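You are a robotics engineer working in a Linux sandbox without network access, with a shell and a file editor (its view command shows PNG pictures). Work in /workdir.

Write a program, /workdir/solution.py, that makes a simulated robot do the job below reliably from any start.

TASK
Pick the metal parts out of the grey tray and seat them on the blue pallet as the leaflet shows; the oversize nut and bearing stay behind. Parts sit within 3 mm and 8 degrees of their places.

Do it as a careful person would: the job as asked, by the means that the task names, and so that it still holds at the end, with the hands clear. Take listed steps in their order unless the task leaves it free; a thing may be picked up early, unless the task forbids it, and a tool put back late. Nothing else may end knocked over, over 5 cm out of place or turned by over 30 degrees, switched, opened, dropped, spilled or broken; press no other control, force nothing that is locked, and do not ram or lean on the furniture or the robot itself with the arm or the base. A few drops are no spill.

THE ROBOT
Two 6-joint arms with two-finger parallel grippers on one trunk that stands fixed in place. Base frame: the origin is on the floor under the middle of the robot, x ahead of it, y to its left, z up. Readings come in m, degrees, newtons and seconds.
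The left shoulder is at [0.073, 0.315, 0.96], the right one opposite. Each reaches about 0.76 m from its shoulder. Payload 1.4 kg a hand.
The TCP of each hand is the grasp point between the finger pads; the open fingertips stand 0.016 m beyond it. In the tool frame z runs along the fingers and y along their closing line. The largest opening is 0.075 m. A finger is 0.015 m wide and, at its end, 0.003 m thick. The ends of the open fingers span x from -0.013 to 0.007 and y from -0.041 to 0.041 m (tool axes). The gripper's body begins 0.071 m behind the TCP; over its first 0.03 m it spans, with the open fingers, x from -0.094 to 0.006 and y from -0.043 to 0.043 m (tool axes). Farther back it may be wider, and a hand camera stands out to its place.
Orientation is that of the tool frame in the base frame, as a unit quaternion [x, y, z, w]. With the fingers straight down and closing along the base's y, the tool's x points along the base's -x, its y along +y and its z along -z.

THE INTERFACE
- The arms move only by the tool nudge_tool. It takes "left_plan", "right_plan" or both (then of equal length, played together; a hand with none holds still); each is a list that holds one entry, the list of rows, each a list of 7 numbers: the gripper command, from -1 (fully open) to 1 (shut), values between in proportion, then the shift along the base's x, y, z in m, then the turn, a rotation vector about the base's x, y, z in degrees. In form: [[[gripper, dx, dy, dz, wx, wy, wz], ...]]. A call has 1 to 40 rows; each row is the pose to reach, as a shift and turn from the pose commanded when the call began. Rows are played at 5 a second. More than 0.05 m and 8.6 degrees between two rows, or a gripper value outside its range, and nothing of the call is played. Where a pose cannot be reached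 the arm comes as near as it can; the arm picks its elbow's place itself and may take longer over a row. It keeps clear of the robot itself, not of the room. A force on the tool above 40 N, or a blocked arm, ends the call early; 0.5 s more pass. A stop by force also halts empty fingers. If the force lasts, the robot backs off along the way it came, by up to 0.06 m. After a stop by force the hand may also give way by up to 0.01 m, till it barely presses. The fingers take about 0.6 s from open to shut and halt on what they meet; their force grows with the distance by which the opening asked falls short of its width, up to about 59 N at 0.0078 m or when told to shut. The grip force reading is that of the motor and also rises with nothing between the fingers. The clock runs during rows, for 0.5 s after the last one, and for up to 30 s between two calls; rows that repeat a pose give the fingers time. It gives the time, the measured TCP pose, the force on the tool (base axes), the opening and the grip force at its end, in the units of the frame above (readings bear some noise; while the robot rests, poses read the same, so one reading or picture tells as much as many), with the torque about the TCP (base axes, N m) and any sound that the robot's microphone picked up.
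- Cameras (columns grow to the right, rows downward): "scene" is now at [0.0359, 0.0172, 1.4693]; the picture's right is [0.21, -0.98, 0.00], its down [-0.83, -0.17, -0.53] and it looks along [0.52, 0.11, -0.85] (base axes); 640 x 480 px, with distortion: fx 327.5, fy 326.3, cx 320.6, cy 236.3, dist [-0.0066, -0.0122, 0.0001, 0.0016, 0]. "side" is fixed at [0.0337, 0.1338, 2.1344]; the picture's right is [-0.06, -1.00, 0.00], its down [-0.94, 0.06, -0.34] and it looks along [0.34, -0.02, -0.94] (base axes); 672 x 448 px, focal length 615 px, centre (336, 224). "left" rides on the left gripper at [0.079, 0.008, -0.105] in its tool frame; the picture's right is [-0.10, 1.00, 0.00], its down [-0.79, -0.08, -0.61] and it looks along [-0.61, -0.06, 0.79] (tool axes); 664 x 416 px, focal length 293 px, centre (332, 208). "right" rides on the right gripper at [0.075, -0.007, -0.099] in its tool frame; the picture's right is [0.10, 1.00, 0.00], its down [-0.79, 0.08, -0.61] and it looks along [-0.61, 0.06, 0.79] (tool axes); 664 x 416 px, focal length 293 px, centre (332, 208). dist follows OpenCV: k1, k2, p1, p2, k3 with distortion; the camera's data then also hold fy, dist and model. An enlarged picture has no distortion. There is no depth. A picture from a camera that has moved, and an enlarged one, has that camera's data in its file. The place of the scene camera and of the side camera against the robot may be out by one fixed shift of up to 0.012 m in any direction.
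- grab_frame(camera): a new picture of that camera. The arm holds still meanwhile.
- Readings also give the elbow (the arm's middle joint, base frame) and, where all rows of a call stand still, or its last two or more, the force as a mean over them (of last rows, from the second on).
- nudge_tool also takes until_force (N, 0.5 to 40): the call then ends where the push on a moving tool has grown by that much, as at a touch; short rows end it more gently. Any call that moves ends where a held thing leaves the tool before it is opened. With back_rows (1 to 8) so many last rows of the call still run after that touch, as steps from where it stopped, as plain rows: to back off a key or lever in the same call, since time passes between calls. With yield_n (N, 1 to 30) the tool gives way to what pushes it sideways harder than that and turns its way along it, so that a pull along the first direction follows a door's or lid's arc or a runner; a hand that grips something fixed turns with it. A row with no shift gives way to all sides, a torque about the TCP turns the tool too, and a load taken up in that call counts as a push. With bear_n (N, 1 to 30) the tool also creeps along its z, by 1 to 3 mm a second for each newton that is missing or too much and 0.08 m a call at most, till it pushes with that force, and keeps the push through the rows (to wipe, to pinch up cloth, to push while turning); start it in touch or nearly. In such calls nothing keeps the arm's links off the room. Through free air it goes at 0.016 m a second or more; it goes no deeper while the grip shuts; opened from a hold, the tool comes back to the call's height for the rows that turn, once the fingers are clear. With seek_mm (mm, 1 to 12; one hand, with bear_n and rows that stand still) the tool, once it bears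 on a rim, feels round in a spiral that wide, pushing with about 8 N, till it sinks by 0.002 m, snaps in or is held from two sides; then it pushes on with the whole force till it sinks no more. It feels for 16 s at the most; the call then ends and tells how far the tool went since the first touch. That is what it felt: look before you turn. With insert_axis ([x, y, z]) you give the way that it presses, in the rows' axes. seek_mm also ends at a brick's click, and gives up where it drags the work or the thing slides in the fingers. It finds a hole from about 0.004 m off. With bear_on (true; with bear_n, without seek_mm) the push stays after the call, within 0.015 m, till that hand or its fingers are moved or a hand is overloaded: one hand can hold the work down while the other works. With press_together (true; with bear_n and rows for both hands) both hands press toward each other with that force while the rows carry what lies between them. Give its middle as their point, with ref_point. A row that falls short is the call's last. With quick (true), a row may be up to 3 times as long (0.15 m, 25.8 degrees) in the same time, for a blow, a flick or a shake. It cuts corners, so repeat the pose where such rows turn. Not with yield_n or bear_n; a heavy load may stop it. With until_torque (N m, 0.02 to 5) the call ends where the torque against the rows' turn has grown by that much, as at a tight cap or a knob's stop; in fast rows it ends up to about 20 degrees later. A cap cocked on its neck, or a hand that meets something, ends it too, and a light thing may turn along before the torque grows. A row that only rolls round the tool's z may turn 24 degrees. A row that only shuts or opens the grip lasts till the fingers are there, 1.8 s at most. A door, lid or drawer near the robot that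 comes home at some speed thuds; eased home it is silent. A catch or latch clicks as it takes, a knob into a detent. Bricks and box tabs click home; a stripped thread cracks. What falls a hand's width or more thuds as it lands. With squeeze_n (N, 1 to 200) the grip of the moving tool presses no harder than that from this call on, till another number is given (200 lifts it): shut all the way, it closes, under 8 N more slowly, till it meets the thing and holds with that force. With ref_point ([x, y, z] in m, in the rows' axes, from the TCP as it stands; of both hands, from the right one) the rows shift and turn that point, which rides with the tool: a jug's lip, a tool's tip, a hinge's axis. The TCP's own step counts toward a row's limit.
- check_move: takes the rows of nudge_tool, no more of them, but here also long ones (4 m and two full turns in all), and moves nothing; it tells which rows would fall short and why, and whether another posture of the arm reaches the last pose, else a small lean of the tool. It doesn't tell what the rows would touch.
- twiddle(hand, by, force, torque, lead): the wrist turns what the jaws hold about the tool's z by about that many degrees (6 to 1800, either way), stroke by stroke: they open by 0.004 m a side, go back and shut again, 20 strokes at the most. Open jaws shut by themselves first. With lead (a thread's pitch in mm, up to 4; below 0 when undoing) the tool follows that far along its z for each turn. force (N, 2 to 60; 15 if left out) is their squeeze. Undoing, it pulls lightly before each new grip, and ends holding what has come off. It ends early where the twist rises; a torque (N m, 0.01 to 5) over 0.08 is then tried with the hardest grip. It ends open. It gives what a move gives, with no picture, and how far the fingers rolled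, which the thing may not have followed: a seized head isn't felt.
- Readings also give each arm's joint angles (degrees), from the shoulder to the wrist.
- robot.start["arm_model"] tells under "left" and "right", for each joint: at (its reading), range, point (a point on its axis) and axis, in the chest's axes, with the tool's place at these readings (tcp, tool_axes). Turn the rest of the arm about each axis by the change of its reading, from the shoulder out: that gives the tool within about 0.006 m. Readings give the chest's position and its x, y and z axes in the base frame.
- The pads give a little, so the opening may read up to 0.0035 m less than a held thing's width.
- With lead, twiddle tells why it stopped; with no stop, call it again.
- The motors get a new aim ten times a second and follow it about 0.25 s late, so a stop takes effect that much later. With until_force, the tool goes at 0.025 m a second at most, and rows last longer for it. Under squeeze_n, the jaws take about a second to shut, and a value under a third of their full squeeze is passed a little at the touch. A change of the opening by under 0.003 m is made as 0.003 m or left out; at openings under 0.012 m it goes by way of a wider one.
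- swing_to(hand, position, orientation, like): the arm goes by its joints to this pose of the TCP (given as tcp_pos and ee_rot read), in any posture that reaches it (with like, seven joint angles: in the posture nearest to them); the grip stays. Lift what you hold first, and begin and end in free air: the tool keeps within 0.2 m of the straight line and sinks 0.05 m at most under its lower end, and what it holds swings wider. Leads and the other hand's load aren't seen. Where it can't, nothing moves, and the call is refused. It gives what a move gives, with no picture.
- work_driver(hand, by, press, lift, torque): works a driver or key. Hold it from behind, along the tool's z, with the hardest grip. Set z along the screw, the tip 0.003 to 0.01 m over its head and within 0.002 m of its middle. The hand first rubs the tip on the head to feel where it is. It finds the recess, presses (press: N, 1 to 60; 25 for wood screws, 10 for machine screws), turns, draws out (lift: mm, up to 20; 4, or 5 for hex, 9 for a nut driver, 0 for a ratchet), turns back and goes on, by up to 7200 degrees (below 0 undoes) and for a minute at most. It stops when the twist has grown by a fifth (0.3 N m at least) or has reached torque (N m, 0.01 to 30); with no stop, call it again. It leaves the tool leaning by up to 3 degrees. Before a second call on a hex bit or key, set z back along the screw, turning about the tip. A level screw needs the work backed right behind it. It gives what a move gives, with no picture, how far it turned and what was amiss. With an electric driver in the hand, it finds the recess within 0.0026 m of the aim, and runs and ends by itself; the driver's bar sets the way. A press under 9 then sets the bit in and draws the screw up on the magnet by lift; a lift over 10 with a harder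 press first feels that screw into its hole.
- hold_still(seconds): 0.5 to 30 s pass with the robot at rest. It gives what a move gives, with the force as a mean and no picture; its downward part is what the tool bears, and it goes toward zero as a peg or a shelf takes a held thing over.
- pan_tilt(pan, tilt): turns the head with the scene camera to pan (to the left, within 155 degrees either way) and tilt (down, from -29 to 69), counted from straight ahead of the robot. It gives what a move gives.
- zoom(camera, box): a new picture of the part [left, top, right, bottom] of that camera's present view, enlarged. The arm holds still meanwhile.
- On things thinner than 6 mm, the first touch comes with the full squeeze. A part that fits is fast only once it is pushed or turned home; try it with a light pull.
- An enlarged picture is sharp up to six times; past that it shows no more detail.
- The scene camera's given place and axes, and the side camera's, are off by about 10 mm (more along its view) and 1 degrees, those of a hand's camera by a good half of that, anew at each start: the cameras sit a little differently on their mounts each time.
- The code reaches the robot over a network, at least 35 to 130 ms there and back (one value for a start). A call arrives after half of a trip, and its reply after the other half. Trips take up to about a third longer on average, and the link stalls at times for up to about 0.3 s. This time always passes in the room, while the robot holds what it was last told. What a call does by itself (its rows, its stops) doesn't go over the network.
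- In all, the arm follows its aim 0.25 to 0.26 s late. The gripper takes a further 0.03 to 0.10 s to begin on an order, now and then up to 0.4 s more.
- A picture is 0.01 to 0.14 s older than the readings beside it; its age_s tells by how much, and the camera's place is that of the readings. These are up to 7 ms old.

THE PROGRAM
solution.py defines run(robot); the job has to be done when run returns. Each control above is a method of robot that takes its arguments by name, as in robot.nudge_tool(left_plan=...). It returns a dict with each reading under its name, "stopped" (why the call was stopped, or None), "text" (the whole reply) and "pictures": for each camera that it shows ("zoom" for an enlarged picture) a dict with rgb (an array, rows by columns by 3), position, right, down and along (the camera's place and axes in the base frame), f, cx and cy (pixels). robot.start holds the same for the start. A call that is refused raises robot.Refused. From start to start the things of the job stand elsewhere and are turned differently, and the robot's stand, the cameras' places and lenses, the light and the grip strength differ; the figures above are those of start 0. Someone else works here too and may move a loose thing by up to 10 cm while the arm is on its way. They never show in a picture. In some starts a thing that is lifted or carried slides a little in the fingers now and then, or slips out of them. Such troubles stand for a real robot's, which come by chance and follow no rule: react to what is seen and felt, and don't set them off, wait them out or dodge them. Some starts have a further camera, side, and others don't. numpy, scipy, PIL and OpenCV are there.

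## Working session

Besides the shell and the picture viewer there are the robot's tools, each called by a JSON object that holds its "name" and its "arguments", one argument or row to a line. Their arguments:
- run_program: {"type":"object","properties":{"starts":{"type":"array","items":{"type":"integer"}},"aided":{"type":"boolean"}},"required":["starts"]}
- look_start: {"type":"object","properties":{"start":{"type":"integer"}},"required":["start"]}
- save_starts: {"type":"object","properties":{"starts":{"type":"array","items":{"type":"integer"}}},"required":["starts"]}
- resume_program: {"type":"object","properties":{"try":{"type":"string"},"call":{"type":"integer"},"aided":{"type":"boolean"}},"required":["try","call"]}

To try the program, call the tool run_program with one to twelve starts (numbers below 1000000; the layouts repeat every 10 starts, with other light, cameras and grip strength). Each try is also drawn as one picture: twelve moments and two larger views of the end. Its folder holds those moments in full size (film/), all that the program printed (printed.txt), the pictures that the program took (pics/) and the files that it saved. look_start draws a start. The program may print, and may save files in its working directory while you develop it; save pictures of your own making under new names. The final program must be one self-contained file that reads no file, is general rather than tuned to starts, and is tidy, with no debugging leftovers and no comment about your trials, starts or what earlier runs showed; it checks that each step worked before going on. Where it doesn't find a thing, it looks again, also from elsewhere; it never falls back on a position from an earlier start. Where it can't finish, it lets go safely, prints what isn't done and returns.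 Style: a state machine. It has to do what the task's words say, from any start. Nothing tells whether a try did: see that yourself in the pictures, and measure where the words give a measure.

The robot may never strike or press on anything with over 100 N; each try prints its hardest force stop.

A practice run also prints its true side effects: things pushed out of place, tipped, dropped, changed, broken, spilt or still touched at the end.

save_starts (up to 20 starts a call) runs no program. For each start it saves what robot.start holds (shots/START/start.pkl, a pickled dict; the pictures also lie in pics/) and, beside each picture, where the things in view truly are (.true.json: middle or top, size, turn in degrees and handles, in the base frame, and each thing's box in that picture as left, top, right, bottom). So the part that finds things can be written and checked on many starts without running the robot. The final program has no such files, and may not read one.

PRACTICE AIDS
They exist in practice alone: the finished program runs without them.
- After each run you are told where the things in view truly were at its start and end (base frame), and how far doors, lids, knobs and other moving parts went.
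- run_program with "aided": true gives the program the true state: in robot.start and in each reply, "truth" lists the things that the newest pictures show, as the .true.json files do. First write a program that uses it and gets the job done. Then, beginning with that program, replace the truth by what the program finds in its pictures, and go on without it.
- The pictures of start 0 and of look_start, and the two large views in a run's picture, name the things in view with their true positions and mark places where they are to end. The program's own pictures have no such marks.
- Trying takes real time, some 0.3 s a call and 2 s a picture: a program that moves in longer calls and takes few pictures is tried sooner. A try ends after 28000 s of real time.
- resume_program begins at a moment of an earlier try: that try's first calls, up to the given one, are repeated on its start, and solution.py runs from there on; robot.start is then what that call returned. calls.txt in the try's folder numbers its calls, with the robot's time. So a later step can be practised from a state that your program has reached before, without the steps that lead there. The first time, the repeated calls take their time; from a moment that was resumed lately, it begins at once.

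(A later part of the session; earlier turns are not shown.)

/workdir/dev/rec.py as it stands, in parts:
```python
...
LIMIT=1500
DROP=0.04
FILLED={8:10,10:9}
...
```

{"name": "run_program", "arguments": {
  "starts": [122,123,124,125,126,127,128,129,130,131],
  "aided": true
}}

```text
start 122: the program ran to its end; ended at 1502 s after 908 calls; force stops 0; side effects: none; picture: runs/040_start122/film.png
truly, at the start (base frame, m): kit pallet middle [0.468, -0.264, 0.761], turned 64.0 degrees; cap screw middle [0.491, 0.262, 0.812], turned 9.0 degrees; cap screw middle [0.489, 0.036, 0.812], turned -14.0 degrees; bronze bush middle [0.566, 0.275, 0.817], turned -89.0 degrees; bronze bush middle [0.494, 0.111, 0.817], turned -89.0 degrees; shaft collar middle [0.567, 0.015, 0.811], turned 111.0 degrees; shaft collar middle [0.423, 0.146, 0.811], turned -14.0 degrees; toothed pulley middle [0.487, 0.183, 0.817], turned -89.0 degrees; ball bearing middle [0.417, 0.212, 0.811], turned -89.0 degrees; steel nut middle [0.571, 0.146, 0.811], turned -75.0 degrees; steel nut middle [0.41, 0.276, 0.811], turned -48.0 degrees; parallel key middle [0.561, 0.205, 0.81], turned -27.0 degrees; parallel key middle [0.421, 0.022, 0.81], turned 15.0 degrees; oversize nut middle [0.41, 0.088, 0.813], turned -69.0 degrees; oversize bearing middle [0.558, 0.081, 0.811], turned -89.0 degrees; grey picking tray middle [0.485, 0.147, 0.799], turned 1.0 degrees
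truly, at the end (base frame, m): kit pallet middle [0.468, -0.264, 0.761], turned 64.0 degrees; cap screw middle [0.378, -0.327, 0.775], turned 11.0 degrees; cap screw middle [0.402, -0.276, 0.775], turned -66.0 degrees; bronze bush middle [0.368, 0.079, 0.817], turned 117.0 degrees; bronze bush middle [0.433, -0.213, 0.777], turned -104.0 degrees; shaft collar middle [0.451, -0.3, 0.772], turned 95.0 degrees; shaft collar middle [0.427, -0.35, 0.772], turned -98.0 degrees; toothed pulley middle [0.48, -0.241, 0.778], turned -156.0 degrees; ball bearing middle [0.507, -0.18, 0.767], turned -108.0 degrees; steel nut middle [0.497, -0.328, 0.766], turned -175.0 degrees; steel nut middle [0.474, -0.375, 0.766], turned -116.0 degrees; parallel key middle [0.555, -0.208, 0.767], turned -118.0 degrees; parallel key middle [0.524, -0.271, 0.767], turned 64.0 degrees
Not seated: bush.
real 1746 cpu 338

start 123: the program ran to its end; ended at 856 s after 486 calls; force stops 0; side effects: none; picture: runs/040_start123/film.png
truly, at the start (base frame, m): kit pallet middle [0.433, -0.393, 0.761], turned 93.0 degrees; cap screw middle [0.474, 0.161, 0.812], turned 9.0 degrees; cap screw middle [0.472, -0.065, 0.812], turned -14.0 degrees; bronze bush middle [0.549, 0.174, 0.817], turned -90.0 degrees; bronze bush middle [0.477, 0.01, 0.817], turned -90.0 degrees; shaft collar middle [0.549, -0.086, 0.811], turned 110.0 degrees; shaft collar middle [0.406, 0.045, 0.811], turned -15.0 degrees; toothed pulley middle [0.47, 0.082, 0.817], turned -90.0 degrees; ball bearing middle [0.4, 0.111, 0.811], turned -90.0 degrees; steel nut middle [0.554, 0.044, 0.811], turned -76.0 degrees; steel nut middle [0.393, 0.175, 0.811], turned -49.0 degrees; parallel key middle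 [0.544, 0.104, 0.81], turned -28.0 degrees; parallel key middle [0.403, -0.079, 0.81], turned 14.0 degrees; oversize nut middle [0.393, -0.013, 0.813], turned -70.0 degrees; oversize bearing middle [0.541, -0.02, 0.811], turned -90.0 degrees; grey picking tray middle [0.468, 0.046, 0.799], turned 0.0 degrees
truly, at the end (base frame, m): kit pallet middle [0.433, -0.393, 0.761], turned 93.0 degrees; cap screw middle [0.385, -0.492, 0.775], turned 74.0 degrees; cap screw middle [0.382, -0.436, 0.775], turned 21.0 degrees; bronze bush middle [0.374, -0.304, 0.777], turned -17.0 degrees; bronze bush middle [0.377, -0.366, 0.777], turned 126.0 degrees; shaft collar middle [0.435, -0.432, 0.772], turned -65.0 degrees; shaft collar middle [0.438, -0.489, 0.772], turned -72.0 degrees; toothed pulley middle [0.431, -0.366, 0.778], turned -157.0 degrees; ball bearing middle [0.426, -0.301, 0.767], turned 2.0 degrees; steel nut middle [0.492, -0.488, 0.766], turned -147.0 degrees; steel nut middle [0.49, -0.436, 0.766], turned -147.0 degrees; parallel key middle [0.482, -0.303, 0.767], turned 93.0 degrees; parallel key middle [0.486, -0.372, 0.767], turned -87.0 degrees
All twelve parts are seated.
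real 986 cpu 145

start 124: the program ran to its end; ended at 1233 s after 719 calls; force stops 0; side effects: none; picture: runs/040_start124/film.png
truly, at the start (base frame, m): kit pallet middle [0.517, -0.282, 0.761], turned 170.0 degrees; cap screw middle [0.533, 0.283, 0.812], turned 4.0 degrees; cap screw middle [0.513, 0.058, 0.812], turned -18.0 degrees; bronze bush middle [0.609, 0.29, 0.817], turned -94.0 degrees; bronze bush middle [0.523, 0.132, 0.817], turned -94.0 degrees; shaft collar middle [0.588, 0.031, 0.811], turned 106.0 degrees; shaft collar middle [0.456, 0.173, 0.811], turned -19.0 degrees; toothed pulley middle [0.522, 0.204, 0.817], turned -94.0 degrees; ball bearing middle [0.455, 0.239, 0.811], turned -94.0 degrees; steel nut middle [0.603, 0.16, 0.811], turned -80.0 degrees; steel nut middle [0.453, 0.303, 0.811], turned -53.0 degrees; parallel key middle [0.598, 0.221, 0.81], turned -32.0 degrees; parallel key middle [0.443, 0.049, 0.81], turned 10.0 degrees; oversize nut middle [0.438, 0.116, 0.813], turned -74.0 degrees; oversize bearing middle [0.585, 0.097, 0.811], turned -94.0 degrees; grey picking tray middle [0.518, 0.168, 0.799], turned -4.0 degrees
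truly, at the end (base frame, m): kit pallet middle [0.517, -0.282, 0.761], turned 170.0 degrees; cap screw middle [0.603, -0.351, 0.775], turned 61.0 degrees; cap screw middle [0.547, -0.341, 0.775], turned -37.0 degrees; bronze bush middle [0.418, -0.32, 0.777], turned -139.0 degrees; bronze bush middle [0.478, -0.33, 0.777], turned -158.0 degrees; shaft collar middle [0.556, -0.288, 0.772], turned 177.0 degrees; shaft collar middle [0.612, -0.297, 0.772], turned 123.0 degrees; toothed pulley middle [0.491, -0.277, 0.778], turned -113.0 degrees; ball bearing middle [0.426, -0.268, 0.767], turned 159.0 degrees; steel nut middle [0.572, -0.236, 0.766], turned -130.0 degrees; steel nut middle [0.623, -0.245, 0.766], turned 170.0 degrees; parallel key middle [0.439, -0.214, 0.767], turned -10.0 degrees; parallel key middle [0.509, -0.225, 0.767], turned -10.0 degrees
All twelve parts are seated.
real 1347 cpu 205

start 125: the program ran to its end; ended at 1031 s after 571 calls; force stops 0; side effects: none; picture: runs/040_start125/film.png
truly, at the start (base frame, m): kit pallet middle [0.419, -0.241, 0.761], turned -160.0 degrees; cap screw middle [0.374, 0.344, 0.812], turned 10.0 degrees; cap screw middle [0.375, 0.118, 0.812], turned -13.0 degrees; bronze bush middle [0.448, 0.359, 0.817], turned -89.0 degrees; bronze bush middle [0.378, 0.193, 0.817], turned -89.0 degrees; shaft collar middle [0.452, 0.099, 0.811], turned 111.0 degrees; shaft collar middle [0.307, 0.228, 0.811], turned -14.0 degrees; toothed pulley middle [0.37, 0.265, 0.817], turned -89.0 degrees; ball bearing middle [0.3, 0.294, 0.811], turned -89.0 degrees; steel nut middle [0.455, 0.229, 0.811], turned -75.0 degrees; steel nut middle [0.292, 0.357, 0.811], turned -48.0 degrees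; parallel key middle [0.444, 0.289, 0.81], turned -27.0 degrees; parallel key middle [0.306, 0.104, 0.81], turned 15.0 degrees; oversize nut middle [0.295, 0.169, 0.813], turned -69.0 degrees; oversize bearing middle [0.443, 0.165, 0.811], turned -89.0 degrees; grey picking tray middle [0.369, 0.229, 0.799], turned 1.0 degrees
truly, at the end (base frame, m): kit pallet middle [0.331, -0.209, 0.761], turned -158.0 degrees; cap screw middle [0.44, -0.223, 0.775], turned 92.0 degrees; cap screw middle [0.388, -0.244, 0.775], turned 101.0 degrees; bronze bush middle [0.265, -0.293, 0.777], turned -45.0 degrees; bronze bush middle [0.323, -0.27, 0.777], turned -98.0 degrees; shaft collar middle [0.42, -0.174, 0.772], turned 0.0 degrees; shaft collar middle [0.368, -0.194, 0.772], turned -102.0 degrees; toothed pulley middle [0.307, -0.218, 0.778], turned -148.0 degrees; ball bearing middle [0.246, -0.245, 0.767], turned -28.0 degrees; steel nut middle [0.402, -0.122, 0.766], turned -98.0 degrees; steel nut middle [0.354, -0.141, 0.766], turned -158.0 degrees; parallel key middle [0.228, -0.192, 0.767], turned 21.0 degrees; parallel key middle [0.294, -0.166, 0.767], turned 22.0 degrees; grey picking tray middle [0.369, 0.229, 0.799], turned 1.0 degrees; oversize nut middle [0.295, 0.17, 0.813], turned -69.0 degrees
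All twelve parts are seated.
real 1177 cpu 171

start 126: the program ran to its end; ended at 1334 s after 732 calls; force stops 0; side effects: none; picture: runs/040_start126/film.png
truly, at the start (base frame, m): kit pallet middle [0.506, -0.187, 0.761], turned -23.0 degrees; cap screw middle [0.479, 0.346, 0.812], turned 15.0 degrees; cap screw middle [0.502, 0.122, 0.812], turned -8.0 degrees; bronze bush middle [0.553, 0.368, 0.817], turned -83.0 degrees; bronze bush middle [0.499, 0.196, 0.817], turned -83.0 degrees; shaft collar middle [0.581, 0.11, 0.811], turned 117.0 degrees; shaft collar middle [0.425, 0.224, 0.811], turned -8.0 degrees; toothed pulley middle [0.484, 0.267, 0.817], turned -83.0 degrees; ball bearing middle [0.411, 0.289, 0.811], turned -83.0 degrees; steel nut middle [0.572, 0.239, 0.811], turned -69.0 degrees; steel nut middle [0.397, 0.352, 0.811], turned -42.0 degrees; parallel key middle [0.555, 0.298, 0.81], turned -21.0 degrees; parallel key middle [0.435, 0.1, 0.81], turned 21.0 degrees; oversize nut middle [0.418, 0.165, 0.813], turned -63.0 degrees; oversize bearing middle [0.566, 0.174, 0.811], turned -83.0 degrees; grey picking tray middle [0.486, 0.231, 0.799], turned 7.0 degrees
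truly, at the end (base frame, m): kit pallet middle [0.506, -0.187, 0.761], turned -23.0 degrees; cap screw middle [0.491, -0.122, 0.775], turned -87.0 degrees; cap screw middle [0.439, -0.1, 0.775], turned 10.0 degrees; bronze bush middle [0.612, -0.174, 0.777], turned -162.0 degrees; bronze bush middle [0.556, -0.149, 0.777], turned 19.0 degrees; shaft collar middle [0.418, -0.15, 0.772], turned 138.0 degrees; shaft collar middle [0.469, -0.172, 0.772], turned 144.0 degrees; toothed pulley middle [0.531, -0.198, 0.778], turned -14.0 degrees; ball bearing middle [0.592, -0.222, 0.767], turned -100.0 degrees; steel nut middle [0.396, -0.199, 0.766], turned -143.0 degrees; steel nut middle [0.443, -0.219, 0.766], turned -143.0 degrees; parallel key middle [0.567, -0.271, 0.767], turned -24.0 degrees; parallel key middle [0.503, -0.244, 0.767], turned -23.0 degrees
All twelve parts are seated.
real 1433 cpu 222

start 127: the program ran to its end; ended at 1029 s after 585 calls; force stops 0; side effects: none; picture: runs/040_start127/film.png
truly, at the start (base frame, m): kit pallet middle [0.433, -0.335, 0.761], turned -11.0 degrees; cap screw middle [0.47, 0.166, 0.812], turned 6.0 degrees; cap screw middle [0.458, -0.06, 0.812], turned -16.0 degrees; bronze bush middle [0.546, 0.176, 0.817], turned -92.0 degrees; bronze bush middle [0.466, 0.015, 0.817], turned -92.0 degrees; shaft collar middle [0.535, -0.084, 0.811], turned 108.0 degrees; shaft collar middle [0.397, 0.053, 0.811], turned -17.0 degrees; toothed pulley middle [0.462, 0.087, 0.817], turned -92.0 degrees; ball bearing middle [0.393, 0.119, 0.811], turned -92.0 degrees; steel nut middle [0.545, 0.046, 0.811], turned -78.0 degrees; steel nut middle [0.39, 0.183, 0.811], turned -51.0 degrees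; parallel key middle [0.537, 0.106, 0.81], turned -30.0 degrees; parallel key middle [0.389, -0.071, 0.81], turned 12.0 degrees; oversize nut middle [0.381, -0.004, 0.813], turned -72.0 degrees; oversize bearing middle [0.529, -0.017, 0.811], turned -92.0 degrees; grey picking tray middle [0.459, 0.051, 0.799], turned -2.0 degrees
truly, at the end (base frame, m): kit pallet middle [0.433, -0.335, 0.761], turned -11.0 degrees; cap screw middle [0.404, -0.274, 0.775], turned 144.0 degrees; cap screw middle [0.349, -0.263, 0.775], turned -23.0 degrees; bronze bush middle [0.533, -0.3, 0.777], turned -74.0 degrees; bronze bush middle [0.473, -0.288, 0.777], turned 121.0 degrees; shaft collar middle [0.393, -0.326, 0.772], turned -82.0 degrees; shaft collar middle [0.338, -0.316, 0.772], turned 3.0 degrees; toothed pulley middle [0.458, -0.34, 0.778], turned -159.0 degrees; ball bearing middle [0.524, -0.35, 0.767], turned -101.0 degrees; steel nut middle [0.326, -0.369, 0.766], turned 169.0 degrees; steel nut middle [0.378, -0.379, 0.766], turned -132.0 degrees; parallel key middle [0.509, -0.405, 0.767], turned -11.0 degrees; parallel key middle [0.439, -0.391, 0.767], turned -12.0 degrees
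All twelve parts are seated.
real 1138 cpu 175

start 128: the program ran to its end; ended at 1057 s after 613 calls; force stops 0; side effects: none; picture: runs/040_start128/film.png
truly, at the start (base frame, m): kit pallet middle [0.459, -0.278, 0.761], turned 152.0 degrees; cap screw middle [0.448, 0.31, 0.812], turned 9.0 degrees; cap screw middle [0.447, 0.084, 0.812], turned -14.0 degrees; bronze bush middle [0.523, 0.324, 0.817], turned -89.0 degrees; bronze bush middle [0.451, 0.159, 0.817], turned -89.0 degrees; shaft collar middle [0.524, 0.064, 0.811], turned 111.0 degrees; shaft collar middle [0.381, 0.195, 0.811], turned -14.0 degrees; toothed pulley middle [0.444, 0.231, 0.817], turned -89.0 degrees; ball bearing middle [0.374, 0.26, 0.811], turned -89.0 degrees; steel nut middle [0.529, 0.194, 0.811], turned -75.0 degrees; steel nut middle [0.367, 0.324, 0.811], turned -48.0 degrees; parallel key middle [0.518, 0.254, 0.81], turned -27.0 degrees; parallel key middle [0.378, 0.071, 0.81], turned 15.0 degrees; oversize nut middle [0.367, 0.136, 0.813], turned -69.0 degrees; oversize bearing middle [0.515, 0.13, 0.811], turned -89.0 degrees; grey picking tray middle [0.443, 0.195, 0.799], turned 1.0 degrees
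truly, at the end (base frame, m): kit pallet middle [0.459, -0.278, 0.761], turned 152.0 degrees; cap screw middle [0.519, -0.371, 0.775], turned 89.0 degrees; cap screw middle [0.469, -0.345, 0.775], turned 66.0 degrees; bronze bush middle [0.352, -0.283, 0.777], turned -3.0 degrees; bronze bush middle [0.407, -0.312, 0.777], turned -142.0 degrees; shaft collar middle [0.494, -0.297, 0.772], turned 110.0 degrees; shaft collar middle [0.544, -0.323, 0.772], turned -35.0 degrees; toothed pulley middle [0.436, -0.266, 0.778], turned -86.0 degrees; ball bearing middle [0.377, -0.237, 0.767], turned -87.0 degrees; steel nut middle [0.525, -0.252, 0.766], turned 32.0 degrees; steel nut middle [0.57, -0.276, 0.766], turned -28.0 degrees; parallel key middle [0.407, -0.19, 0.767], turned -28.0 degrees; parallel key middle [0.467, -0.222, 0.767], turned -28.0 degrees; oversize nut middle [0.367, 0.136, 0.813], turned -69.0 degrees; grey picking tray middle [0.443, 0.195, 0.799], turned 1.0 degrees
All twelve parts are seated.
real 1237 cpu 184

start 129: the program ran to its end; ended at 1005 s after 569 calls; force stops 0; side effects: none; picture: runs/040_start129/film.png
truly, at the start (base frame, m): kit pallet middle [0.432, -0.32, 0.761], turned 145.0 degrees; cap screw middle [0.43, 0.218, 0.812], turned 6.0 degrees; cap screw middle [0.417, -0.008, 0.812], turned -17.0 degrees; bronze bush middle [0.505, 0.228, 0.817], turned -92.0 degrees; bronze bush middle [0.425, 0.067, 0.817], turned -92.0 degrees; shaft collar middle [0.493, -0.032, 0.811], turned 108.0 degrees; shaft collar middle [0.357, 0.106, 0.811], turned -17.0 degrees; toothed pulley middle [0.422, 0.139, 0.817], turned -92.0 degrees; ball bearing middle [0.353, 0.172, 0.811], turned -92.0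 degrees; steel nut middle [0.504, 0.098, 0.811], turned -78.0 degrees; steel nut middle [0.35, 0.236, 0.811], turned -51.0 degrees; parallel key middle [0.497, 0.158, 0.81], turned -30.0 degrees; parallel key middle [0.348, -0.018, 0.81], turned 12.0 degrees; oversize nut middle [0.34, 0.048, 0.813], turned -72.0 degrees; oversize bearing middle [0.488, 0.034, 0.811], turned -92.0 degrees; grey picking tray middle [0.418, 0.103, 0.799], turned -2.0 degrees
truly, at the end (base frame, m): kit pallet middle [0.432, -0.32, 0.761], turned 145.0 degrees; cap screw middle [0.434, -0.387, 0.775], turned 82.0 degrees; cap screw middle [0.48, -0.419, 0.775], turned -33.0 degrees; bronze bush middle [0.326, -0.312, 0.777], turned 88.0 degrees; bronze bush middle [0.376, -0.347, 0.777], turned 79.0 degrees; shaft collar middle [0.464, -0.343, 0.772], turned -13.0 degrees; shaft collar middle [0.51, -0.375, 0.772], turned -46.0 degrees; toothed pulley middle [0.411, -0.305, 0.778], turned -134.0 degrees; ball bearing middle [0.356, -0.269, 0.767], turned -124.0 degrees; steel nut middle [0.543, -0.331, 0.766], turned -95.0 degrees; steel nut middle [0.5, -0.302, 0.766], turned 145.0 degrees; parallel key middle [0.391, -0.225, 0.767], turned -35.0 degrees; parallel key middle [0.448, -0.265, 0.767], turned -36.0 degrees
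All twelve parts are seated.
real 1183 cpu 174

start 130: the program ran to its end; ended at 1018 s after 579 calls; force stops 0; side effects: none; picture: runs/040_start130/film.png
truly, at the start (base frame, m): kit pallet middle [0.513, -0.117, 0.761], turned -43.0 degrees; cap screw middle [0.521, 0.417, 0.812], turned 16.0 degrees; cap screw middle [0.548, 0.193, 0.812], turned -7.0 degrees; bronze bush middle [0.594, 0.44, 0.817], turned -82.0 degrees; bronze bush middle [0.543, 0.267, 0.817], turned -82.0 degrees; shaft collar middle [0.627, 0.182, 0.811], turned 118.0 degrees; shaft collar middle [0.468, 0.294, 0.811], turned -7.0 degrees; toothed pulley middle [0.527, 0.338, 0.817], turned -82.0 degrees; ball bearing middle [0.454, 0.358, 0.811], turned -82.0 degrees; steel nut middle [0.615, 0.312, 0.811], turned -68.0 degrees; steel nut middle [0.439, 0.421, 0.811], turned -41.0 degrees; parallel key middle [0.597, 0.37, 0.81], turned -20.0 degrees; parallel key middle [0.481, 0.17, 0.81], turned 22.0 degrees; oversize nut middle [0.462, 0.234, 0.813], turned -62.0 degrees; grey picking tray middle [0.53, 0.302, 0.799], turned 8.0 degrees
truly, at the end (base frame, m): kit pallet middle [0.513, -0.117, 0.761], turned -43.0 degrees; cap screw middle [0.52, -0.05, 0.775], turned 45.0 degrees; cap screw middle [0.48, -0.012, 0.775], turned 20.0 degrees; bronze bush middle [0.617, -0.14, 0.777], turned -120.0 degrees; bronze bush middle [0.572, -0.098, 0.777], turned 8.0 degrees; shaft collar middle [0.484, -0.09, 0.772], turned 163.0 degrees; shaft collar middle [0.442, -0.051, 0.772], turned 144.0 degrees; toothed pulley middle [0.532, -0.134, 0.778], turned 127.0 degrees; ball bearing middle [0.582, -0.178, 0.767], turned 158.0 degrees; steel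 nut middle [0.442, -0.124, 0.766], turned -103.0 degrees; steel nut middle [0.405, -0.09, 0.766], turned -163.0 degrees; parallel key middle [0.54, -0.217, 0.767], turned -43.0 degrees; parallel key middle [0.489, -0.169, 0.767], turned -43.0 degrees; oversize nut middle [0.462, 0.234, 0.813], turned -62.0 degrees; grey picking tray middle [0.53, 0.302, 0.799], turned 8.0 degrees
All twelve parts are seated.
real 1185 cpu 172

start 131: the program ran to its end; ended at 880 s after 511 calls; force stops 0; side effects: none; picture: runs/040_start131/film.png
truly, at the start (base frame, m): kit pallet middle [0.451, -0.28, 0.761], turned -18.0 degrees; cap screw middle [0.406, 0.221, 0.812], turned 12.0 degrees; cap screw middle [0.43, -0.004, 0.812], turned -9.0 degrees; bronze bush middle [0.479, 0.243, 0.817], turned -83.0 degrees; bronze bush middle [0.426, 0.071, 0.817], turned -83.0 degrees; shaft collar middle [0.509, -0.015, 0.811], turned 117.0 degrees; shaft collar middle [0.352, 0.098, 0.811], turned -8.0 degrees; toothed pulley middle [0.411, 0.142, 0.817], turned -83.0 degrees; ball bearing middle [0.337, 0.163, 0.811], turned -83.0 degrees; steel nut middle [0.499, 0.114, 0.811], turned -69.0 degrees; steel nut middle [0.324, 0.225, 0.811], turned -42.0 degrees; parallel key middle [0.481, 0.173, 0.81], turned -21.0 degrees; parallel key middle [0.363, -0.026, 0.81], turned 21.0 degrees; oversize nut middle [0.345, 0.039, 0.813], turned -63.0 degrees; leaflet middle [0.743, -0.211, 0.873], turned -83.0 degrees; oversize bearing middle [0.493, 0.049, 0.811], turned -83.0 degrees
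truly, at the end (base frame, m): kit pallet middle [0.451, -0.28, 0.761], turned -18.0 degrees; cap screw middle [0.43, -0.217, 0.775], turned -6.0 degrees; cap screw middle [0.376, -0.199, 0.775], turned 1.0 degrees; bronze bush middle [0.555, -0.257, 0.777], turned -47.0 degrees; bronze bush middle [0.496, -0.238, 0.777], turned -78.0 degrees; shaft collar middle [0.412, -0.268, 0.772], turned 136.0 degrees; shaft collar middle [0.359, -0.251, 0.772], turned 10.0 degrees; toothed pulley middle [0.476, -0.288, 0.778], turned -144.0 degrees; ball bearing middle [0.539, -0.306, 0.767], turned -92.0 degrees; steel nut middle [0.391, -0.318, 0.766], turned -78.0 degrees; steel nut middle [0.342, -0.302, 0.766], turned -138.0 degrees; parallel key middle [0.518, -0.358, 0.767], turned -18.0 degrees; parallel key middle [0.451, -0.337, 0.767], turned -18.0 degrees
All twelve parts are seated.
real 1043 cpu 160
```

```bash
cd /workdir/dev; export OMP_NUM_THREADS=1; sed -i 's/^DROP=0.04$/DROP=0/' rec.py; cp cand_039.py ../solution.py; python judge.py '040_*'; grep -c DROP ../runs/040_*/log.txt; python lg.py 040_start122 | cut -c1-330
```

```text
040_start122 calls 908 BAD ['bush 62mm z-0 t0'] [] Not seated: bush. real 1746 cpu 338
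040_start123 calls 486 OK [] [] All twelve parts are seated. real 986 cpu 145
040_start124 calls 719 OK [] [] All twelve parts are seated. real 1347 cpu 205
040_start125 calls 571 OK [] ['kit pallet moved 94'] All twelve parts are seated. real 1177 cpu 171
040_start126 calls 732 OK [] [] All twelve parts are seated. real 1433 cpu 222
040_start127 calls 585 OK [] [] All twelve parts are seated. real 1138 cpu 175
040_start128 calls 613 OK [] [] All twelve parts are seated. real 1237 cpu 184
040_start129 calls 569 OK [] [] All twelve parts are seated. real 1183 cpu 174
040_start130 calls 579 OK [] [] All twelve parts are seated. real 1185 cpu 172
040_start131 calls 511 OK [] [] All twelve parts are seated. real 1043 cpu 160
../runs/040_start122/log.txt:2
../runs/040_start123/log.txt:0
../runs/040_start124/log.txt:1
../runs/040_start125/log.txt:0
../runs/040_start126/log.txt:4
../runs/040_start127/log.txt:2
../runs/040_start128/log.txt:0
../runs/040_start129/log.txt:2
../runs/040_start130/log.txt:0
../runs/040_start131/log.txt:0
== 040_start122
|calibrate| P.87[-8 13 9 0 3 2] P.88 P.84 P.88 P.88 P.79 P.87 P.77 P.83[-12 4 4 2 4 3] P.84[-1 -2 7 1 0 1] P.87 P.86[-8 -2 -4 0 -1 -0] P.90 P.91 P.92 P.89 
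72 screw L7.1 a90 t3 j-47 @0.47,0.28,0.81 P.81 T.81 . g16.7 > L7.1 a90 t3 j-30 @0.29,-0.05,0.74 P.98 P.98 d-3 |SETTLE False [ 0.1 -1.3 2.6 -0.9 -0. 0.2]| 
95 screw R4.0 a54 t-31 j106 @0.29,-0.05,0.74 P.00 P.16[-36 -2 45 2 -4 0] T.64 .... g16.6 > R2.6 a54 t55 j-5 seat H.74 P.86 H.81 P.80 .... i0 
126 screw L8.1 a102 t15 j82 @0.47,0.01,0.81 P.81 T.80 . g16.7 > L6.7 a102 t15 j23 @0.29,0.40,0.74 P.00 P.00 d-2 
148 screw L3.4 a54 t-31 j13 @0.28,0.40,0.74 P.00 P.20[-31 18 27 -2 -0 -0] T.66 . g16.6 > L2.6 a54 t55 j2 seat H.78 P.81 H.84 P.84 .. i-0 
175 bush R2.4 a32 t32 j10 @0.48,0.11,0.80 P.85 T.87 . g20.9 > R0.9 a32 t32 j-3 seat H.81 P.78 H.82 P.79 .... i0 
204 bush L3.8 a-11 t-11 j-101 @0.56,0.27,0.80 P.71 T.04[15 -15 0] 
216 bush L3.2 a0 t0 j3 @0.48,0.24,0.80 P.82 T.86 . g20.7 > L3.2 a0 t0 j-86 @0.29,-0.13,0.74 |DROP bush row 17 of 29 [369.1 12.3 904.9]| |lose| |LOST bush 0.0 [ 287.6 -131. 809.1]| |swept tray ('bush', 180) 0.12 [373. 78.9 811.5]| |sits bush 0.06 0.21 0.65 3.35 8.15| |search| P.88 |swept tray ('bush', 20) 0.1 [370. 74.7 811.5]| P
270 bush 0 NONE |swept tray ('bush', 180) 0.12 [373. 78.9 811.5]| |sits bush 0.06 0.32 0.65 3.72 8.14| |search| P.87 |swept tray ('bush', 100) 0.1 [369.7 74.9 811.5]| P.88 P.91 |swept tray ('bush', 100) 0.2 [368. 81.2 811.5]| P.88 P.84 |swept tray ('bush', 100) 0.21 [365. 85.3 811.5]| |swept table None 0.0 [ 689.8 -196.3 747.5]|
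307 bush 0 NONE |swept tray ('bush', 180) 0.11 [373. 78.9 811.5]| |sits bush 0.06 0.24 0.65 3.6 8.18| |search| P.87 |swept tray ('bush', 156) 0.09 [370.3 75.3 811.5]| P.88 P.92 |swept tray ('bush', 100) 0.21 [368. 82.1 811.5]| P.88 P.85 |swept tray ('bush', 100) 0.18 [365.2 86. 811.5]| |swept table None 0.0 [ 691.2 -190.3 747.5]
344 bush 0 NONE |swept tray ('bush', 100) 0.2 [373. 78.9 811.5]| |sits bush 0.06 0.24 0.65 3.35 8.13| |search| P.87 |swept tray ('bush', 21) 0.09 [369.8 73.5 811.5]| P.87 P.91 |swept tray ('bush', 0) 0.14 [368.2 81.9 811.5]| P.88 P.82 |swept tray ('bush', 100) 0.15 [364.8 85.9 811.5]| |swept table None 0.0 [ 692.1 -188.8 747.5]|
381 bush 0 NONE |swept tray ('bush', 180) 0.12 [373. 78.9 811.5]| |sits bush 0.06 0.42 0.65 3.51 8.09| 
388 collar R1.9 a32 t32 j-19 @0.41,0.14,0.80 P.87 T.78 . g30.8 > R0.9 a32 t31 j6 seat H.88 P.85 H.89 P.85 ... i0 |swept tray ('bush', 180) 0.11 [373. 78.9 811.5]| |sits bush 0.07 0.25 0.65 2.8 8.69| 
419 collar L4.8 a32 t31 j-13 @0.56,0.01,0.80 P.70 T.82 .. g30.8 > L3.9 a32 t32 j1 @0.31,-0.20,0.74 P.75 d0 |swept tray ('bush', 180) 0.11 [373. 78.9 811.5]| |sits bush 0.07 0.35 0.65 2.77 8.79| 
446 collar R0.0 a0 t0 j6 @0.31,-0.20,0.74 P.76 T.43 . g30.1 > R0.0 a0 t0 j-14 seat H.89 P.77 H.81 P.78 .... i-0 |swept tray ('bush', 180) 0.11 [373. 78.9 811.5]| |sits bush 0.07 0.28 0.65 2.58 8.79| 
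477 pulley L3.2 a0 t0 j-40 @0.48,0.18,0.80 P.84 T.75 . g20.5 > L3.2 a0 t0 j-86 @0.29,-0.13,0.74 P.00 P.18[-16 -29 28 1 -0 -0] d-1 |swept tray ('bush', 180) 0.11 [373. 78.9 811.5]| |sits bush 0.07 0.28 0.65 3.13 8.12| 
504 pulley R0.0 a0 t0 j42 @0.29,-0.13,0.74 P.83 T.74 . g20.5 > R0.0 a0 t0 j6 seat H.80 P.75 H.82 P.73 . i-2 |swept tray ('bush', 180) 0.11 [373. 78.9 811.5]| |sits bush 0.06 0.22 0.65 3.33 8.09| 
532 bearing L3.3 a0 t0 j-3 @0.41,0.21,0.80 P.83 T.88 . g46.1 > L3.3 a0 t0 j-86 @0.29,-0.13,0.74 P.00 P.00 d-1 |swept tray ('bush', 180) 0.11 [373. 78.9 811.5]| |sits bush 0.07 0.32 0.65 2.79 8.76| 
558 bearing R0.2 a0 t0 j36 @0.29,-0.13,0.74 P.85 T.81 . g45.7 > R0.2 a0 t0 j-86 seat H.67 P.82 H.53 P.79 ... i2 w2 |swept tray ('bush', 180) 0.11 [373. 78.9 811.5]| |sits bush 0.09 0.39 0.66 2.44 7.58| 
590 nut L3.2 a0 t0 j-40 @0.40,0.27,0.80 P.91 T.86 . g23.0 > L3.2 a0 t0 j-86 @0.29,-0.13,0.74 P.00 P.00 d-0 |swept tray ('bush', 180) 0.11 [372.8 79. 811.5]| |sits bush 0.07 0.42 0.65 2.9 7.49| 
616 nut R0.0 a0 t0 j63 @0.29,-0.13,0.74 P.80 T.62 . g23.0 |DROP nut row 1 of 4 [ 293.8 -124.1 782.8]| |lose| |LOST nut 0.0 [ 286.8 -127.2 784.9]| |swept tray ('bush', 180) 0.11 [373. 78.9 811.5]| |sits bush 0.08 0.26 0.66 2.69 7.58| 
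635 nut R2.2 a0 t0 j63 @0.29,-0.13,0.74 P.79 P.80 T.62 . g23.0 > R1.7 a0 t0 j-10 seat H.75 P.82 H.82 P.76 . i1 |swept tray ('bush', 180) 0.11 [373. 78.9 811.5]| |sits bush 0.08 0.36 0.66 2.8 7.73| 
662 nut L3.9 a21 t21 j1 @0.56,0.14,0.80 P.85 T.85 . g22.9 > L3.4 a21 t21 j3 @0.29,-0.20,0.74 P.80 d1 |swept tray ('bush', 180) 0.11 [373. 78.9 811.5]| |sits bush 0.08 0.35 0.66 2.59 7.56| 
687 nut R0.0 a0 t0 j23 @0.29,-0.21,0.74 P.73 T.67 . g23.0 > R0.0 a0 t0 j51 seat H.70 P.82 H.80 P.75 ... i-0 |swept tray ('bush', 180) 0.11 [373. 78.9 811.5]| |sits bush 0.07 0.37 0.66 3.02 7.77| 
716 key R0.6 a11 t12 j29 @0.41,0.02,0.80 P.86 T.88 . g19.1 > R0.5 a11 t12 j-56 seat H.82 P.86 H.75 P.76 .. i0 |swept tray ('bush', 180) 0.11 [373. 78.9 811.5]| |sits bush 0.08 0.29 0.65 2.72 7.66| 
745 key L4.8 a21 t22 j-17 @0.55,0.20,0.80 P.84 T.87 . g19.1 > L4.3 a21 t21 j-29 @0.29,-0.15,0.74 P.73 d0 |swept tray ('bush', 180) 0.1 [373. 78.9 811.5]| |sits bush 0.07 0.33 0.66 3.04 7.76| 
769 key R0.8 a11 t12 j-52 @0.29,-0.15,0.74 P.92 T.89 . g19.3 > R0.6 a11 t12 j-50 seat H.77 P.84 H.76 P.79 .. i2 w3 |SETTLE False [-0.1 -1.7 2.9 -1.7 0.2 -0. ]| |swept tray ('bush', 180) 0.11 [373. 78.9 811.5]| |sits bush 0.06 0.41 0.65 3.58 7.57| |finish| |swept tray ('bush', 180) 0.11 [373. 78.9 811.5]| |sits bush 0.08 1.14 0.6
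833 bush 0 NONE |swept tray ('bush', 180) 0.11 [373. 78.9 811.5]| |sits bush 0.07 0.47 0.65 2.97 7.57| |search| P.87 |swept tray ('bush', 158) 0.09 [369.8 74.2 811.5]| P.90 P.90 |swept tray ('bush', 151) 0.14 [368.1 81.7 811.5]| P.93 P.84 |swept tray ('bush', 100) 0.18 [365.1 85.2 811.5]| |swept table None 0.0 [ 691.1 -190.1 747
868 bush 0 NONE |swept tray ('bush', 180) 0.12 [373. 78.9 811.5]| |sits bush 0.07 0.49 0.65 3.06 7.6| |search| P.88 |swept tray ('bush', 0) 0.1 [370.1 74.3 811.5]| P.89 P.92 |swept tray ('bush', 22) 0.15 [368.4 82.1 811.5]| P.94 P.85 |swept tray ('bush', 100) 0.25 [365.4 85.7 811.5]| |swept table None 0.0 [ 691.4 -197.6 747.5]| 
903 bush 0 NONE |swept tray ('bush', 180) 0.11 [373. 79. 811.5]| |sits bush 0.08 1.1 0.65 2.88 7.64| |finish|
```

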